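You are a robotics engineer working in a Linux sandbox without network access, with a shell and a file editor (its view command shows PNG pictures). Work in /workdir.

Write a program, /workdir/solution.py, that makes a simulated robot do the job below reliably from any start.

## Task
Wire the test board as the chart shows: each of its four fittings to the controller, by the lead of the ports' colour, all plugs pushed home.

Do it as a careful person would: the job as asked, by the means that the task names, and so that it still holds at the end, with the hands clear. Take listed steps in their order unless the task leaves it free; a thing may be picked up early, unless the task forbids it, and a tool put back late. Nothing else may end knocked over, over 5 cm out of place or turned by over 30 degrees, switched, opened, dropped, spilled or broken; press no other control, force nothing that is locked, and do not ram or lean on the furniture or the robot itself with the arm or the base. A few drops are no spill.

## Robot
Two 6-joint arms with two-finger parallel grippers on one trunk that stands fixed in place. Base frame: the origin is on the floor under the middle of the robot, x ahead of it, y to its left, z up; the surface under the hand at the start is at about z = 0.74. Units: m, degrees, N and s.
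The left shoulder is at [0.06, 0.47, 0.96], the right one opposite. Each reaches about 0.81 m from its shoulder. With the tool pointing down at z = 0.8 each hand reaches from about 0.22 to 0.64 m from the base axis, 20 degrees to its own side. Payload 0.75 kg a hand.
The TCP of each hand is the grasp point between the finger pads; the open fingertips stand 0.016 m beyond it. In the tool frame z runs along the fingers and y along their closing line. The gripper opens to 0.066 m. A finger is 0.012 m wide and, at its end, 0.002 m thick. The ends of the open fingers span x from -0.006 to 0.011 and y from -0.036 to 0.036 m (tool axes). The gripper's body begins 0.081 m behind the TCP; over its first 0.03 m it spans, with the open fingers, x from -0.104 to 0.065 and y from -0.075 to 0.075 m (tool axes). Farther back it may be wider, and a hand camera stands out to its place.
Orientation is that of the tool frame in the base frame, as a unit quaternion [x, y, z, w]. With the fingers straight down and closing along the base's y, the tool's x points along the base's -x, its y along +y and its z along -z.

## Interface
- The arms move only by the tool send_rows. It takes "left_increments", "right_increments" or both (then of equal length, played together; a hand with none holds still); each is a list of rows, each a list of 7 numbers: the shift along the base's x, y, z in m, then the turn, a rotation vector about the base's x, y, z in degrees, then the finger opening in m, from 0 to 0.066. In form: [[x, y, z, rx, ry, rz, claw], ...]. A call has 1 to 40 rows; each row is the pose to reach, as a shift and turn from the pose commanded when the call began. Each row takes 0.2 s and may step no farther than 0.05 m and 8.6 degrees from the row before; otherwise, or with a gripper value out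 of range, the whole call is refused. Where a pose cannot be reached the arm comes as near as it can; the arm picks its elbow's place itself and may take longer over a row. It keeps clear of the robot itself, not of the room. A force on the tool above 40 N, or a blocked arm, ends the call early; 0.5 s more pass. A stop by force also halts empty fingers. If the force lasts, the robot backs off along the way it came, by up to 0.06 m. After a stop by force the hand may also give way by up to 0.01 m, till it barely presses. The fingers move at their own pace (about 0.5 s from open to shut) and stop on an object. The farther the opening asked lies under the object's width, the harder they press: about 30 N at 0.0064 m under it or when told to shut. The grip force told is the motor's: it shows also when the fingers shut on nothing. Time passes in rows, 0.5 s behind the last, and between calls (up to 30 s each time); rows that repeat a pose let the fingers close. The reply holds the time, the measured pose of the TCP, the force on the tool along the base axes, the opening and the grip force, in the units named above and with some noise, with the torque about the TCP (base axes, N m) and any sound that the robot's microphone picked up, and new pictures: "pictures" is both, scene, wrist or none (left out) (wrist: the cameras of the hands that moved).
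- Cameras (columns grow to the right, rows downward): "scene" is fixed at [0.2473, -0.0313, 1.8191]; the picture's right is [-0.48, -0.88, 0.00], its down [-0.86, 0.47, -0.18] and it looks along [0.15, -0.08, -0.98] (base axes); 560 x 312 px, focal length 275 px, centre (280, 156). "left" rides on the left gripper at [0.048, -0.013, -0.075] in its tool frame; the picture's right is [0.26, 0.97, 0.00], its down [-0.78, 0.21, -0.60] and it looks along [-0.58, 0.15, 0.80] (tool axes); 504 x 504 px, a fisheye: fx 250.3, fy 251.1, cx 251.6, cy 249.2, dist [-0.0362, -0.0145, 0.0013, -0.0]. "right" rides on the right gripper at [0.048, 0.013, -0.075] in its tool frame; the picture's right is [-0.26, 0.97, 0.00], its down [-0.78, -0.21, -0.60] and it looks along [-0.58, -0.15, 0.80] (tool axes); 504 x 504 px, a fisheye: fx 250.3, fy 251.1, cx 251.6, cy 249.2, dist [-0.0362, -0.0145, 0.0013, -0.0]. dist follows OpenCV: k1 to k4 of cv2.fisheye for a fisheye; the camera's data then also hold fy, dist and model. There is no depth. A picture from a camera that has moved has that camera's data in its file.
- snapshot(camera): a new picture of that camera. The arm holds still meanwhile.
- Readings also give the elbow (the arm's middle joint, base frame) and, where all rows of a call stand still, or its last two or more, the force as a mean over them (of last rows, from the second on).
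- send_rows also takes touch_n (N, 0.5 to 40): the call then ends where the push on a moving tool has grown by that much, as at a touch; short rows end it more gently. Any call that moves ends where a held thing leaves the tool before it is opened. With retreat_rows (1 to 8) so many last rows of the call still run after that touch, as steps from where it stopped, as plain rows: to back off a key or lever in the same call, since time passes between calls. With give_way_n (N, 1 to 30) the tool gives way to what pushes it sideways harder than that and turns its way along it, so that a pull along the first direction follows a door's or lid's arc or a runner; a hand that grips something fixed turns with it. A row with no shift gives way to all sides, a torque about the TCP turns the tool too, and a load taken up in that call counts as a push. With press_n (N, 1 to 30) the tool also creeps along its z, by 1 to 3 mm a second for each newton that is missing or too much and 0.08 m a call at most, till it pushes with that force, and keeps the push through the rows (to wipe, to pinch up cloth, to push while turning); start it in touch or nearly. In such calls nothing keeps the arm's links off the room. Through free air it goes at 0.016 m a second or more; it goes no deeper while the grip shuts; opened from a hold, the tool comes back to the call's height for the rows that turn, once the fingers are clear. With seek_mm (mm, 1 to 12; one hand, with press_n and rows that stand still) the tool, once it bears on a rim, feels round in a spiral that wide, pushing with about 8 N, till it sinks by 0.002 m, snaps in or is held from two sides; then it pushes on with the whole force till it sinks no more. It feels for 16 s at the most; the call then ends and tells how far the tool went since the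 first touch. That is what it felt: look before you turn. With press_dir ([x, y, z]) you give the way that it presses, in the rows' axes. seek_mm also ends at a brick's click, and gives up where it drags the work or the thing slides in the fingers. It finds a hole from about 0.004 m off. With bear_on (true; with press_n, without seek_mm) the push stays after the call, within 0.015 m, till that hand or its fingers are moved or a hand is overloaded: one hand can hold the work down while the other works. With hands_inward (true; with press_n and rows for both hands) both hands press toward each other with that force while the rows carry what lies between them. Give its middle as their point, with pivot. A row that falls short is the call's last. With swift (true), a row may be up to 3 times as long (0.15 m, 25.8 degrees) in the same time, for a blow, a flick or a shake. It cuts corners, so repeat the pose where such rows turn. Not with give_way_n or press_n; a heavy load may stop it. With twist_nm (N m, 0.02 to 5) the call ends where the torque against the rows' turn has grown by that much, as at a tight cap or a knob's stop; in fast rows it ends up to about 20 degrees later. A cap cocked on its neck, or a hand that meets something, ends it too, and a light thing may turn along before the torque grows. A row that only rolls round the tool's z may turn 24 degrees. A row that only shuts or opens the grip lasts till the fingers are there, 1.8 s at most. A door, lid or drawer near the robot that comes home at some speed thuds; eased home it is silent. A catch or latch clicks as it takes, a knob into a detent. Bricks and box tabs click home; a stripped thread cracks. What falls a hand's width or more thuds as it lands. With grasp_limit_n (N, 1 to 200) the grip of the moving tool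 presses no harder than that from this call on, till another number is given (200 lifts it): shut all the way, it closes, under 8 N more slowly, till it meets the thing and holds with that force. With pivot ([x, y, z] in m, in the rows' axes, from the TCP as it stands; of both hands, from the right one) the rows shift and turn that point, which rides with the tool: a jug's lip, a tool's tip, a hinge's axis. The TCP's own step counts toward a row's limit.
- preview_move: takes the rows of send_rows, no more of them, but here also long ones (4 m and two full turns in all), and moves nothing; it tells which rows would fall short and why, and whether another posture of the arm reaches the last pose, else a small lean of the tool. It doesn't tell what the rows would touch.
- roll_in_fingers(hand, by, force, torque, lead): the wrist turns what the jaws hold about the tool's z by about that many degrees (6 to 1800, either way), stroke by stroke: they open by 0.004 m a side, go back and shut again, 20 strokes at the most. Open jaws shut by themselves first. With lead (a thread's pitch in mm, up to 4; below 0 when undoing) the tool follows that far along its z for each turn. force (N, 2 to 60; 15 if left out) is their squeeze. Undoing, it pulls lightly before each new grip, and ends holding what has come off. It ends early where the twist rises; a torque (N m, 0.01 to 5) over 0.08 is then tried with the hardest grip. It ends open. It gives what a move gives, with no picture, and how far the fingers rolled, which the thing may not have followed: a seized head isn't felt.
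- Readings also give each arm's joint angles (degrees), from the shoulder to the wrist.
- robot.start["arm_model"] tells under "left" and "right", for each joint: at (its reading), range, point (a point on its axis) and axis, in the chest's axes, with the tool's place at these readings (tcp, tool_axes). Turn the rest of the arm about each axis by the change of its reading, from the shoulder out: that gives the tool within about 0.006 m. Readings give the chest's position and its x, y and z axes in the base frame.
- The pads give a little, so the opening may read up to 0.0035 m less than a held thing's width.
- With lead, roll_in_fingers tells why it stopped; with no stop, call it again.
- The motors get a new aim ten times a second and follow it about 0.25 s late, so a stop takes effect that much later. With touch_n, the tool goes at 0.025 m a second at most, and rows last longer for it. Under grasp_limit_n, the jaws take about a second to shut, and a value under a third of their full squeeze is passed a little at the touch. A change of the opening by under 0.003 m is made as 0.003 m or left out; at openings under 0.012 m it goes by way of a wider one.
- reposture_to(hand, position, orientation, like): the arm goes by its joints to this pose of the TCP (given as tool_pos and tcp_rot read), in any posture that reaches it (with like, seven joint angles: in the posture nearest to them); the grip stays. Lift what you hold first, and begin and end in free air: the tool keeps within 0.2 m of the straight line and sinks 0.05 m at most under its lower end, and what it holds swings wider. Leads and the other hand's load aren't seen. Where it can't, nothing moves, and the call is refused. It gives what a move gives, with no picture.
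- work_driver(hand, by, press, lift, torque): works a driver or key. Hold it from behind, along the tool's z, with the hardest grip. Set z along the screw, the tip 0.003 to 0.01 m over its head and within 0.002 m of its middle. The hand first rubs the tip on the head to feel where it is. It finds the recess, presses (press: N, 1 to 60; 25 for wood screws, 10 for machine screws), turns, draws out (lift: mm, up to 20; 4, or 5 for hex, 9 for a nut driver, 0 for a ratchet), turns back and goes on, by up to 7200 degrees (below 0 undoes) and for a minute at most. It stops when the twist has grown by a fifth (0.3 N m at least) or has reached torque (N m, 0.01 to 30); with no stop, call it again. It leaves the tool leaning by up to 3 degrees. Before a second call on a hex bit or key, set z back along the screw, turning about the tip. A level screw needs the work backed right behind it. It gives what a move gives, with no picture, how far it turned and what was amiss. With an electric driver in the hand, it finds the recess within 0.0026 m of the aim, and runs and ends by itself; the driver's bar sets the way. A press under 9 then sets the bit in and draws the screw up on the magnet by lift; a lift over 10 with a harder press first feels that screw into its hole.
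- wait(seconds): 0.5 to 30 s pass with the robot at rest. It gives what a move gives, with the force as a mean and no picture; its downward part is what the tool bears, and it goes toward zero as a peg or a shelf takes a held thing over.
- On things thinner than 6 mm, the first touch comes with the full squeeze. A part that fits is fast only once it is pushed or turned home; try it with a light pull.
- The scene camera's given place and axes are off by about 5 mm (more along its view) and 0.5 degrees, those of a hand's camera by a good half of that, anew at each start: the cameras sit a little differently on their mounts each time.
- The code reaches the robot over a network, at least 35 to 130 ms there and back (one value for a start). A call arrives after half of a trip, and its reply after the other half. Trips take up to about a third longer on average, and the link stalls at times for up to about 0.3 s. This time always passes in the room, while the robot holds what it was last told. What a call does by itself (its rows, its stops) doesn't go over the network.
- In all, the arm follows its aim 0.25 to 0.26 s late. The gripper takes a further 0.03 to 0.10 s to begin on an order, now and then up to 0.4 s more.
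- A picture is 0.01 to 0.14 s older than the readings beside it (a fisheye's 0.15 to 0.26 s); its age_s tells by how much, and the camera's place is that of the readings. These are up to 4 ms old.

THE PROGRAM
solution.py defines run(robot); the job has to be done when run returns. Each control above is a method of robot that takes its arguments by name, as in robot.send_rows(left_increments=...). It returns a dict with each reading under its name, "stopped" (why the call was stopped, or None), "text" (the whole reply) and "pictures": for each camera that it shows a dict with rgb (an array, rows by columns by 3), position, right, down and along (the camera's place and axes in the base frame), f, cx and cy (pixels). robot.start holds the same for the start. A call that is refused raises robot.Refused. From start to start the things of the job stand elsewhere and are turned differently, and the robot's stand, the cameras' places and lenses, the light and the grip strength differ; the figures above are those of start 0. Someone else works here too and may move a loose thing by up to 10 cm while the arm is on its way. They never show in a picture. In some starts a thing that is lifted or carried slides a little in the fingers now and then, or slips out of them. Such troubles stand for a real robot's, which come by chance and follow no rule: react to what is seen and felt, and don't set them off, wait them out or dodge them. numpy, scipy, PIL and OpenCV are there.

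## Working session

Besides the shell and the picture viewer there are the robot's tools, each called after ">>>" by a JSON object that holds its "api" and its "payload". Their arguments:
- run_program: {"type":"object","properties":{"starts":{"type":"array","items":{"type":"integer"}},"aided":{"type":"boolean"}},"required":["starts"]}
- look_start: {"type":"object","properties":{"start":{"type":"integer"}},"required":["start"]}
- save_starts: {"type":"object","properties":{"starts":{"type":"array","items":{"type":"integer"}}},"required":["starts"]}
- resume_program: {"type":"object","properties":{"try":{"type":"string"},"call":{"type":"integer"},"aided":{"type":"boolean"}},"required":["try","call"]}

Start 0 reads:
time_s: 0.0
left_tool_pos: [0.3424, 0.0871, 0.9805]
left_tcp_rot: [0.001, 1.0, 0.009, -0.007]
left_wrist_force: [-0.5, -0.3, 0.0]
left_moment: [0.0, -0.03, -0.02]
left_width: 0.066
left_grasp_force: 0.1
left_joint angles: [53.6, 25.1, 0.0, 69.9, 0.1, 86.3, 53.4]
left_elbow: [0.1681, 0.324, 1.206]
right_tool_pos: [0.3202, -0.1505, 1.0387]
right_tcp_rot: [-0.002, 1.0, -0.007, -0.005]
right_wrist_force: [0.3, -0.1, -0.4]
right_moment: [0.0, 0.01, 0.0]
right_width: 0.066
right_grasp_force: 0.1
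right_joint angles: [50.8, 11.0, 0.0, 79.9, 0.0, 90.2, 50.6]
right_elbow: [0.133, -0.38, 1.243]
chest position: [0.0001, -0.0, 0.9601]
chest axes: [[1.0, 0.0, 0.0], [0.0, 1.0, 0.0], [0.0, 0.0, 1.0]]
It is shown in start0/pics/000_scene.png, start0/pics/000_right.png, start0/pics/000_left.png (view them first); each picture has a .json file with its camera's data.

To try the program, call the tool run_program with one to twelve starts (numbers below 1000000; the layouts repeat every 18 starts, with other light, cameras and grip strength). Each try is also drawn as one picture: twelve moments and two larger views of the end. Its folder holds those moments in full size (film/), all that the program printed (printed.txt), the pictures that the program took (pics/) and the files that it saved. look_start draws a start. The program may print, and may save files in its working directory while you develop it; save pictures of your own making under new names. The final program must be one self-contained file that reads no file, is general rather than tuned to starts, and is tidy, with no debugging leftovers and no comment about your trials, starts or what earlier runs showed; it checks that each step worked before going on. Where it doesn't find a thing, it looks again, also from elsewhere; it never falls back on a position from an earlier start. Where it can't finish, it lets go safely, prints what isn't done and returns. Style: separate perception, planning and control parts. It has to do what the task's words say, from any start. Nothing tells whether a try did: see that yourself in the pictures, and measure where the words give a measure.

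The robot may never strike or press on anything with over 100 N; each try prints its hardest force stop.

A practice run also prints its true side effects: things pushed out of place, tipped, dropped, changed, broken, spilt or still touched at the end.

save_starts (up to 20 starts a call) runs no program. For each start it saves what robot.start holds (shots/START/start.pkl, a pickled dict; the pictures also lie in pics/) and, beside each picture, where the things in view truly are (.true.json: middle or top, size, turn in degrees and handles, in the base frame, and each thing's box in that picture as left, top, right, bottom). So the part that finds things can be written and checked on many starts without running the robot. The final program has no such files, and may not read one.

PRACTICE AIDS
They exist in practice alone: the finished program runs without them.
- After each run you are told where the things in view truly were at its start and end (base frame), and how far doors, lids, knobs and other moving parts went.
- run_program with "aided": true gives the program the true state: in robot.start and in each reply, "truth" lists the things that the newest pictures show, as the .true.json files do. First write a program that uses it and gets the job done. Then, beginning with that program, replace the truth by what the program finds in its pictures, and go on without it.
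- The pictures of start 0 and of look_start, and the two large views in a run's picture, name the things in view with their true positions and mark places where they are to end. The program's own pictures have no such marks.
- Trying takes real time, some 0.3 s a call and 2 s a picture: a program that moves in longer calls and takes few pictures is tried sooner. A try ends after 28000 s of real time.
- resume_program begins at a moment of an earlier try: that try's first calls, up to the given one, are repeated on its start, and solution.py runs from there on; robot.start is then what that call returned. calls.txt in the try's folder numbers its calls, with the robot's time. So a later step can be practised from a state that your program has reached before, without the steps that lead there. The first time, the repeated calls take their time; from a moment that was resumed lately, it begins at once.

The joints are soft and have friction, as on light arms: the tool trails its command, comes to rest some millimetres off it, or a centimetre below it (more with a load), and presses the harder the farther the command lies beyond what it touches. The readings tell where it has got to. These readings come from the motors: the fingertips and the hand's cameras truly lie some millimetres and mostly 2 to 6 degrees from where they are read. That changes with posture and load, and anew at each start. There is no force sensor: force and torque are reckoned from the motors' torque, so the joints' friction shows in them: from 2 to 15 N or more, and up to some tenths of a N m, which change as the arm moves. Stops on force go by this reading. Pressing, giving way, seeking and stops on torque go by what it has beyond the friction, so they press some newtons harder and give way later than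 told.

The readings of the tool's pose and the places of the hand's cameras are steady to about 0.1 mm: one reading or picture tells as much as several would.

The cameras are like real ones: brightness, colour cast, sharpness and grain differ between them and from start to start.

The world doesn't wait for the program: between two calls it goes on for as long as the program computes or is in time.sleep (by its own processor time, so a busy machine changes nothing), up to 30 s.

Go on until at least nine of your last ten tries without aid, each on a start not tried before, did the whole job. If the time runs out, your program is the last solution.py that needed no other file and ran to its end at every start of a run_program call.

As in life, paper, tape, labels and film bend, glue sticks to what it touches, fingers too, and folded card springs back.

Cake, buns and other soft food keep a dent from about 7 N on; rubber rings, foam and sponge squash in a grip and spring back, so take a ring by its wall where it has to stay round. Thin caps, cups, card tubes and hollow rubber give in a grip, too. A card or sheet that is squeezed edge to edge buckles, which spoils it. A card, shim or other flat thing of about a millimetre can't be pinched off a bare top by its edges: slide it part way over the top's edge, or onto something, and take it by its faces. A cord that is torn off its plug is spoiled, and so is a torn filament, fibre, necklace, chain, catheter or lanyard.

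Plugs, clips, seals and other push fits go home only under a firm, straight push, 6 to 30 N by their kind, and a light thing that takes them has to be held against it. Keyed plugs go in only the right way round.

```bash
cd /workdir; ls -laR . | head -50; cat start0/pics/*.json; nproc; free -g; python3 -V
```

```text
.:
total 16
drwxr-xr-x  4 agent agent 4096 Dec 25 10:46 .
drwxr-xr-x 22 root  root  4096 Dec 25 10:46 ..
drwxr-xr-x  2 agent agent 4096 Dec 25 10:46 pics
drwxr-xr-x  3 agent agent 4096 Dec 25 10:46 start0

./pics:
total 8
drwxr-xr-x 2 agent agent 4096 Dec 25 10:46 .
drwxr-xr-x 4 agent agent 4096 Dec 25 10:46 ..

./start0:
total 12
drwxr-xr-x 3 agent agent 4096 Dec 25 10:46 .
drwxr-xr-x 4 agent agent 4096 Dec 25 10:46 ..
drwxr-xr-x 2 agent agent 4096 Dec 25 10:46 pics

./start0/pics:
total 984
drwxr-xr-x 2 agent agent   4096 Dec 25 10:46 .
drwxr-xr-x 3 agent agent   4096 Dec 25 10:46 ..
-rw-r--r-- 1 agent agent    271 Jan  1  1970 000_left.json
-rw-r--r-- 1 agent agent 379186 Jan  1  1970 000_left.png
-rw-r--r-- 1 agent agent    276 Jan  1  1970 000_right.json
-rw-r--r-- 1 agent agent 357751 Jan  1  1970 000_right.png
-rw-r--r-- 1 agent agent    198 Jan  1  1970 000_scene.json
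-rw-r--r-- 1 agent agent 244980 Jan  1  1970 000_scene.png
{"position": [0.2945, 0.0743, 1.0559], "right": [-0.2537, 0.967, 0.0221], "down": [0.7851, 0.1925, 0.5887], "along": [0.5651, 0.1666, -0.808], "f": 250.3, "cx": 251.6, "cy": 249.2, "fy": 251.1, "dist": [-0.0362, -0.0145, 0.0013, -0.0], "model": "fisheye", "age_s": 0.194}{"position": [0.2724, -0.1368, 1.1129], "right": [0.2527, 0.9674, -0.0156], "down": [0.7836, -0.1952, 0.5897], "along": [0.5675, -0.1613, -0.8075], "f": 250.3, "cx": 251.6, "cy": 249.2, "fy": 251.1, "dist": [-0.0362, -0.0145, 0.0013, -0.0], "model": "fisheye", "age_s": 0.191}{"position": [0.2473, -0.0313, 1.8191], "right": [-0.4787, -0.878, 0.0], "down": [-0.8644, 0.4713, -0.1753], "along": [0.1539, -0.0839, -0.9845], "f": 274.6, "cx": 280.0, "cy": 156.0, "age_s": 0.12}2
               total        used        free      shared  buff/cache   available
Mem:               3           0           3           0           0           3
Swap:              0           0           0
Python 3.13.15
```

View /workdir/start0/pics/000_scene.png

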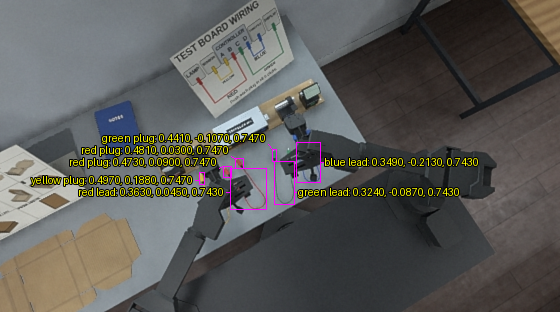

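View /workdir/start0/pics/000_right.png

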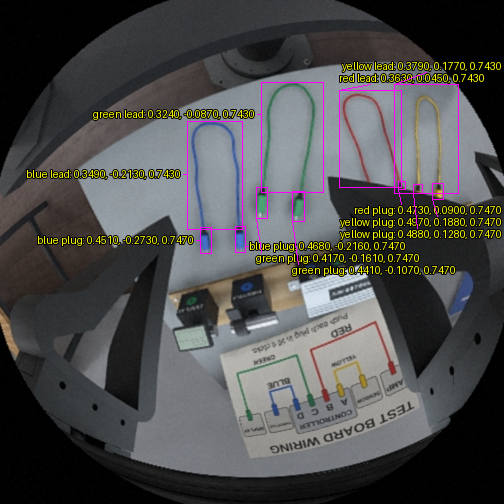

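View /workdir/start0/pics/000_left.png

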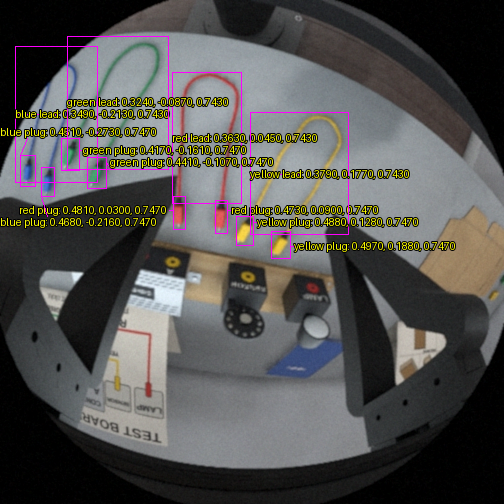

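>>> {"api": "save_starts", "payload": {"starts": [0,1,2,3,4,5,6,7,8,9,10,11,12,13,14,15,16,17]}}

```text
shots/0: start.pkl, pics/000_scene.true.json, pics/000_right.true.json, pics/000_left.true.json
shots/1: start.pkl, pics/000_scene.true.json, pics/000_right.true.json, pics/000_left.true.json
shots/2: start.pkl, pics/000_scene.true.json, pics/000_right.true.json, pics/000_left.true.json
shots/3: start.pkl, pics/000_scene.true.json, pics/000_right.true.json, pics/000_left.true.json
shots/4: start.pkl, pics/000_scene.true.json, pics/000_right.true.json, pics/000_left.true.json
shots/5: start.pkl, pics/000_scene.true.json, pics/000_right.true.json, pics/000_left.true.json
shots/6: start.pkl, pics/000_scene.true.json, pics/000_right.true.json, pics/000_left.true.json
shots/7: start.pkl, pics/000_scene.true.json, pics/000_right.true.json, pics/000_left.true.json
shots/8: start.pkl, pics/000_scene.true.json, pics/000_right.true.json, pics/000_left.true.json
shots/9: start.pkl, pics/000_scene.true.json, pics/000_right.true.json, pics/000_left.true.json
shots/10: start.pkl, pics/000_scene.true.json, pics/000_right.true.json, pics/000_left.true.json
shots/11: start.pkl, pics/000_scene.true.json, pics/000_right.true.json, pics/000_left.true.json
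shots/12: start.pkl, pics/000_scene.true.json, pics/000_right.true.json, pics/000_left.true.json
shots/13: start.pkl, pics/000_scene.true.json, pics/000_right.true.json, pics/000_left.true.json
shots/14: start.pkl, pics/000_scene.true.json, pics/000_right.true.json, pics/000_left.true.json
shots/15: start.pkl, pics/000_scene.true.json, pics/000_right.true.json, pics/000_left.true.json
shots/16: start.pkl, pics/000_scene.true.json, pics/000_right.true.json, pics/000_left.true.json
shots/17: start.pkl, pics/000_scene.true.json, pics/000_right.true.json, pics/000_left.true.json
```

>>> {"api": "look_start", "payload": {"start": 1}}

```text
time_s: 0.0
left_tool_pos: [0.3647, 0.204, 1.0188]
left_tcp_rot: [0.002, 1.0, 0.007, -0.008]
left_wrist_force: [-0.3, 0.7, 0.5]
left_moment: [-0.01, 0.01, 0.03]
left_width: 0.066
left_grasp_force: 0.1
left_joint angles: [41.1, 9.8, 0.0, 85.3, 0.0, 86.1, 40.9]
left_elbow: [0.143, 0.398, 1.2449]
right_tool_pos: [0.3404, -0.0888, 0.9798]
right_tcp_rot: [-0.004, 1.0, -0.009, -0.007]
right_wrist_force: [-0.4, -0.3, 0.3]
right_moment: [-0.02, 0.05, 0.0]
right_width: 0.066
right_grasp_force: 0.1
right_joint angles: [53.6, 24.6, 0.0, 70.8, 0.1, 85.9, 53.2]
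right_elbow: [0.1659, -0.3258, 1.208]
chest position: [-0.0, 0.0, 0.9599]
chest axes: [[1.0, 0.0, 0.0], [0.0, 1.0, 0.0], [0.0, 0.0, 1.0]]
pictures: runs/002_start1/pics/000_scene.png, runs/002_start1/pics/000_right.png, runs/002_start1/pics/000_left.png
```

```bash
cd /workdir; ls shots/0 shots/0/pics; cat shots/0/pics/*.true.json; python3 -c "
import pickle,pprint
d=pickle.load(open('shots/0/start.pkl','rb'))
for k,v in d.items():
    if k=='pictures':
        for c,p in v.items(): print(c,{a:(b if a!='rgb' else b.shape) for a,b in p.items()})
    else: print(k,v)
"; pip list 2>/dev/null; which gcc g++ cc
```

```text
shots/0:
pics
start.pkl

shots/0/pics:
000_left.json
000_left.png
000_left.true.json
000_right.json
000_right.png
000_right.true.json
000_scene.json
000_scene.png
000_scene.true.json
{"time_s": 0.0, "things": [{"name": "red lead", "centre": [0.363, 0.045, 0.743], "corners": [[0.297, 0.065, 0.742], [0.295, 0.013, 0.742], [0.457, 0.027, 0.747], [0.45, 0.087, 0.747]], "top_z": 0.747, "box": [172, 72, 241, 203]}, {"name": "red plug", "centre": [0.473, 0.09, 0.747], "size": [0.014, 0.014, 0.05], "yaw": -82.0, "tilt": 90, "foot_top_z": [0.74, 0.754], "box": [215, 200, 227, 233]}, {"name": "red plug", "centre": [0.481, 0.03, 0.747], "size": [0.014, 0.014, 0.05], "yaw": -82.0, "tilt": 90, "foot_top_z": [0.74, 0.754], "box": [173, 196, 185, 229]}, {"name": "yellow lead", "centre": [0.379, 0.177, 0.743], "corners": [[0.303, 0.17, 0.742], [0.465, 0.132, 0.747], [0.474, 0.191, 0.747], [0.313, 0.21, 0.742]], "top_z": 0.747, "box": [250, 112, 348, 234]}, {"name": "yellow plug", "centre": [0.497, 0.188, 0.747], "size": [0.014, 0.014, 0.05], "yaw": -99.0, "tilt": 90, "foot_top_z": [0.74, 0.754], "box": [271, 231, 290, 258]}, {"name": "yellow plug", "centre": [0.488, 0.128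, 0.747], "size": [0.014, 0.014, 0.05], "yaw": -99.0, "tilt": 90, "foot_top_z": [0.74, 0.754], "box": [236, 216, 253, 245]}, {"name": "blue lead", "centre": [0.349, -0.213, 0.743], "corners": [[0.273, -0.215, 0.742], [0.429, -0.267, 0.747], [0.445, -0.209, 0.747], [0.288, -0.173, 0.742]], "top_z": 0.747, "box": [15, 46, 97, 182]}, {"name": "blue plug", "centre": [0.451, -0.273, 0.747], "size": [0.014, 0.014, 0.05], "yaw": -106.0, "tilt": 90, "foot_top_z": [0.74, 0.754], "box": [20, 155, 35, 186]}, {"name": "blue plug", "centre": [0.468, -0.216, 0.747], "size": [0.014, 0.014, 0.05], "yaw": -106.0, "tilt": 90, "foot_top_z": [0.74, 0.754], "box": [41, 167, 54, 196]}, {"name": "green lead", "centre": [0.324, -0.087, 0.743], "corners": [[0.252, -0.078, 0.742], [0.395, -0.152, 0.747], [0.42, -0.097, 0.747], [0.266, -0.043, 0.742]], "top_z": 0.747, "box": [67, 36, 168, 169]}, {"name": "green plug", "centre": [0.417, -0.161, 0.747], "size": [0.014, 0.014, 0.05], "yaw": -114.0, "tilt": 90, "foot_top_z": [0.74, 0.754], "box": [61, 138, 79, 170]}, {"name": "green plug", "centre": [0.441, -0.107, 0.747], "size": [0.014, 0.014, 0.05], "yaw": -114.0, "tilt": 90, "foot_top_z": [0.74, 0.754], "box": [87, 157, 106, 188]}]}{"time_s": 0.0, "things": [{"name": "red lead", "centre": [0.363, 0.045, 0.743], "corners": [[0.297, 0.065, 0.742], [0.295, 0.013, 0.742], [0.457, 0.027, 0.747], [0.45, 0.087, 0.747]], "top_z": 0.747, "box": [339, 90, 401, 187]}, {"name": "red plug", "centre": [0.473, 0.09, 0.747], "size": [0.014, 0.014, 0.05], "yaw": -82.0, "tilt": 90, "foot_top_z": [0.74, 0.754], "box": [398, 181, 405, 189]}, {"name": "red plug", "centre": [0.481, 0.03, 0.747], "size": [0.014, 0.014, 0.05], "yaw": -82.0, "tilt": 90, "foot_top_z": [0.74, 0.754]}, {"name": "yellow lead", "centre": [0.379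, 0.177, 0.743], "corners": [[0.303, 0.17, 0.742], [0.465, 0.132, 0.747], [0.474, 0.191, 0.747], [0.313, 0.21, 0.742]], "top_z": 0.747, "box": [394, 84, 458, 193]}, {"name": "yellow plug", "centre": [0.497, 0.188, 0.747], "size": [0.014, 0.014, 0.05], "yaw": -99.0, "tilt": 90, "foot_top_z": [0.74, 0.754], "box": [432, 183, 443, 199]}, {"name": "yellow plug", "centre": [0.488, 0.128, 0.747], "size": [0.014, 0.014, 0.05], "yaw": -99.0, "tilt": 90, "foot_top_z": [0.74, 0.754], "box": [413, 184, 422, 193]}, {"name": "blue lead", "centre": [0.349, -0.213, 0.743], "corners": [[0.273, -0.215, 0.742], [0.429, -0.267, 0.747], [0.445, -0.209, 0.747], [0.288, -0.173, 0.742]], "top_z": 0.747, "box": [187, 121, 242, 229]}, {"name": "blue plug", "centre": [0.451, -0.273, 0.747], "size": [0.014, 0.014, 0.05], "yaw": -106.0, "tilt": 90, "foot_top_z": [0.74, 0.754], "box": [200, 227, 211, 253]}, {"name": "blue plug", "centre": [0.468, -0.216, 0.747], "size": [0.014, 0.014, 0.05], "yaw": -106.0, "tilt": 90, "foot_top_z": [0.74, 0.754], "box": [235, 226, 245, 252]}, {"name": "green lead", "centre": [0.324, -0.087, 0.743], "corners": [[0.252, -0.078, 0.742], [0.395, -0.152, 0.747], [0.42, -0.097, 0.747], [0.266, -0.043, 0.742]], "top_z": 0.747, "box": [261, 82, 323, 192]}, {"name": "green plug", "centre": [0.417, -0.161, 0.747], "size": [0.014, 0.014, 0.05], "yaw": -114.0, "tilt": 90, "foot_top_z": [0.74, 0.754], "box": [256, 187, 267, 218]}, {"name": "green plug", "centre": [0.441, -0.107, 0.747], "size": [0.014, 0.014, 0.05], "yaw": -114.0, "tilt": 90, "foot_top_z": [0.74, 0.754], "box": [292, 191, 304, 221]}]}{"time_s": 0.0, "things": [{"name": "red lead", "centre": [0.363, 0.045, 0.743], "corners": [[0.297, 0.065, 0.742], [0.295, 0.013, 0.742], [0.457, 0.027, 0.747], [0.45, 0.087, 0.747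]], "top_z": 0.747, "box": [230, 168, 266, 209]}, {"name": "red plug", "centre": [0.473, 0.09, 0.747], "size": [0.014, 0.014, 0.05], "yaw": -82.0, "tilt": 90, "foot_top_z": [0.74, 0.754], "box": [223, 166, 231, 177]}, {"name": "red plug", "centre": [0.481, 0.03, 0.747], "size": [0.014, 0.014, 0.05], "yaw": -82.0, "tilt": 90, "foot_top_z": [0.74, 0.754], "box": [235, 158, 243, 168]}, {"name": "yellow lead", "centre": [0.379, 0.177, 0.743], "corners": [[0.303, 0.17, 0.742], [0.465, 0.132, 0.747], [0.474, 0.191, 0.747], [0.313, 0.21, 0.742]], "top_z": 0.747}, {"name": "yellow plug", "centre": [0.497, 0.188, 0.747], "size": [0.014, 0.014, 0.05], "yaw": -99.0, "tilt": 90, "foot_top_z": [0.74, 0.754], "box": [199, 172, 204, 184]}, {"name": "yellow plug", "centre": [0.488, 0.128, 0.747], "size": [0.014, 0.014, 0.05], "yaw": -99.0, "tilt": 90, "foot_top_z": [0.74, 0.754]}, {"name": "blue lead", "centre": [0.349, -0.213, 0.743], "corners": [[0.273, -0.215, 0.742], [0.429, -0.267, 0.747], [0.445, -0.209, 0.747], [0.288, -0.173, 0.742]], "top_z": 0.747, "box": [296, 142, 320, 182]}, {"name": "blue plug", "centre": [0.451, -0.273, 0.747], "size": [0.014, 0.014, 0.05], "yaw": -106.0, "tilt": 90, "foot_top_z": [0.74, 0.754]}, {"name": "blue plug", "centre": [0.468, -0.216, 0.747], "size": [0.014, 0.014, 0.05], "yaw": -106.0, "tilt": 90, "foot_top_z": [0.74, 0.754]}, {"name": "green lead", "centre": [0.324, -0.087, 0.743], "corners": [[0.252, -0.078, 0.742], [0.395, -0.152, 0.747], [0.42, -0.097, 0.747], [0.266, -0.043, 0.742]], "top_z": 0.747, "box": [274, 161, 294, 204]}, {"name": "green plug", "centre": [0.417, -0.161, 0.747], "size": [0.014, 0.014, 0.05], "yaw": -114.0, "tilt": 90, "foot_top_z": [0.74, 0.754]}, {"name": "green plug", "centre": [0.441, -0.107, 0.747], "size": [0.014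, 0.014, 0.05], "yaw": -114.0, "tilt": 90, "foot_top_z": [0.74, 0.754], "box": [272, 149, 276, 161]}]}stopped None
text time_s: 0.0
left_tool_pos: [0.3424, 0.0871, 0.9805]
left_tcp_rot: [0.001, 1.0, 0.009, -0.007]
left_wrist_force: [-0.5, -0.3, 0.0]
left_moment: [0.0, -0.03, -0.02]
left_width: 0.066
left_grasp_force: 0.1
left_joint angles: [53.6, 25.1, 0.0, 69.9, 0.1, 86.3, 53.4]
left_elbow: [0.1681, 0.324, 1.206]
right_tool_pos: [0.3202, -0.1505, 1.0387]
right_tcp_rot: [-0.002, 1.0, -0.007, -0.005]
right_wrist_force: [0.3, -0.1, -0.4]
right_moment: [0.0, 0.01, 0.0]
right_width: 0.066
right_grasp_force: 0.1
right_joint angles: [50.8, 11.0, 0.0, 79.9, 0.0, 90.2, 50.6]
right_elbow: [0.133, -0.38, 1.243]
chest position: [0.0001, -0.0, 0.9601]
chest axes: [[1.0, 0.0, 0.0], [0.0, 1.0, 0.0], [0.0, 0.0, 1.0]]
time_s 0.0
left_tool_pos [0.3424, 0.0871, 0.9805]
left_tcp_rot [0.001, 1.0, 0.009, -0.007]
left_wrist_force [-0.5, -0.3, 0.0]
left_moment [0.0, -0.03, -0.02]
left_width 0.066
left_grasp_force 0.1
left_joint angles [53.6, 25.1, 0.0, 69.9, 0.1, 86.3, 53.4]
left_elbow [0.1681, 0.324, 1.206]
right_tool_pos [0.3202, -0.1505, 1.0387]
right_tcp_rot [-0.002, 1.0, -0.007, -0.005]
right_wrist_force [0.3, -0.1, -0.4]
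right_moment [0.0, 0.01, 0.0]
right_width 0.066
right_grasp_force 0.1
right_joint angles [50.8, 11.0, 0.0, 79.9, 0.0, 90.2, 50.6]
right_elbow [0.133, -0.38, 1.243]
chest position [0.0001, -0.0, 0.9601]
chest axes [[1.0, 0.0, 0.0], [0.0, 1.0, 0.0], [0.0, 0.0, 1.0]]
scene {'position': array([ 0.2473, -0.0313,  1.8191]), 'right': array([-0.4787, -0.878 ,  0.    ]), 'down': array([-0.8644,  0.4713, -0.1753]), 'along': array([ 0.1539, -0.0839, -0.9845]), 'f': 274.6, 'cx': 280.0, 'cy': 156.0, 'age_s': 0.12, 'rgb': (312, 560, 3)}
right {'position': array([ 0.2724, -0.1368,  1.1129]), 'right': array([ 0.2527,  0.9674, -0.0156]), 'down': array([ 0.7836, -0.1952,  0.5897]), 'along': array([ 0.5675, -0.1613, -0.8075]), 'f': 250.3, 'cx': 251.6, 'cy': 249.2, 'fy': 251.1, 'dist': array([-0.0362, -0.0145,  0.0013, -0.    ]), 'model': 'fisheye', 'age_s': 0.191, 'rgb': (504, 504, 3)}
left {'position': array([0.2945, 0.0743, 1.0559]), 'right': array([-0.2537,  0.967 ,  0.0221]), 'down': array([0.7851, 0.1925, 0.5887]), 'along': array([ 0.5651,  0.1666, -0.808 ]), 'f': 250.3, 'cx': 251.6, 'cy': 249.2, 'fy': 251.1, 'dist': array([-0.0362, -0.0145,  0.0013, -0.    ]), 'model': 'fisheye', 'age_s': 0.194, 'rgb': (504, 504, 3)}
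arm_model {'left': {'at': [53.57, 25.15, 0.0, 69.87, 0.06, 86.28, 53.38], 'range': [[-175.0, 175.0], [-104.0, 70.0], [0.0, 0.0], [2.0, 178.0], [-175.0, 175.0], [-105.0, 126.0], [-175.0, 175.0]], 'point': [[0.06, 0.47, -0.048], [0.06, 0.47, 0.0], [0.06, 0.47, 0.0], [0.1677, 0.3241, 0.2463], [0.2861, 0.1638, 0.2288], [0.3452, 0.0836, 0.2201], [0.3437, 0.0855, 0.1153]], 'axis': [[0.0, 0.0, -1.0], [0.8045, 0.5939, 0.0], [0.0, 0.0, 0.0], [0.8045, 0.5939, 0.0], [-0.5916, 0.8015, 0.0874], [0.8045, 0.594, -0.001], [0.0142, -0.0176, 0.9997]], 'slides': [False, False, False, False, False, False, False], 'tcp': [0.3425, 0.0871, 0.0204], 'tool_axes': [[-0.9999, 0.0023, 0.0134], [0.0025, 0.9998, 0.0175], [-0.0134, 0.0176, -0.9998]]}, 'right': {'at': [50.84, 11.02, 0.0, 79.86, -0.01, 90.16, 50.62], 'range': [[-175.0, 175.0], [-104.0, 70.0], [0.0, 0.0], [2.0, 178.0], [-175.0, 175.0], [-105.0, 126.0], [-175.0, 175.0]], 'point': [[0.06, -0.47, -0.0481], [0.06, -0.47, 0.0], [0.06, -0.47, 0.0], [0.1331, -0.3802, 0.2831], [0.2594, -0.2251, 0.28], [0.3225, -0.1476, 0.2785], [0.3213, -0.1491, 0.1737]], 'axis': [[0.0, 0.0, 1.0], [-0.7754, 0.6314, 0.0], [0.0, 0.0, 0.0], [-0.7754, 0.6314, 0.0], [0.6313, 0.7753, -0.0154], [-0.7754, 0.6314, -0.0002], [-0.0113, -0.0142, -0.9998]], 'slides': [False, False, False, False, False, False, False], 'tcp': [0.3203, -0.1504, 0.0787], 'tool_axes': [[-0.9999, -0.0031, 0.0105], [-0.0033, 0.9999, -0.0142], [-0.0105, -0.0142, -0.9998]]}}which: no gcc in (/usr/local/sbin:/usr/local/bin:/usr/sbin:/usr/bin:/sbin:/bin)
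which: no g++ in (/usr/local/sbin:/usr/local/bin:/usr/sbin:/usr/bin:/sbin:/bin)
which: no cc in (/usr/local/sbin:/usr/local/bin:/usr/sbin:/usr/bin:/sbin:/bin)
```

```bash
cd /workdir; mkdir -p tmp; python3 -c "
import cv2,numpy as np
for c in ['scene','left','right']:
    im=cv2.imread(f'shots/0/pics/000_{c}.png'); cv2.imwrite(f'tmp/s0_{c}.png',cv2.resize(im,None,fx=3 if c=='scene' else 2.5,fy=3 if c=='scene' else 2.5,interpolation=cv2.INTER_CUBIC))
ims=[cv2.imread(f'shots/{i}/pics/000_scene.png') for i in range(18)]
cv2.imwrite('tmp/scenes.png',np.vstack([np.hstack(ims[i*3:i*3+3]) for i in range(6)]))
"
```

```text
(no output)
```

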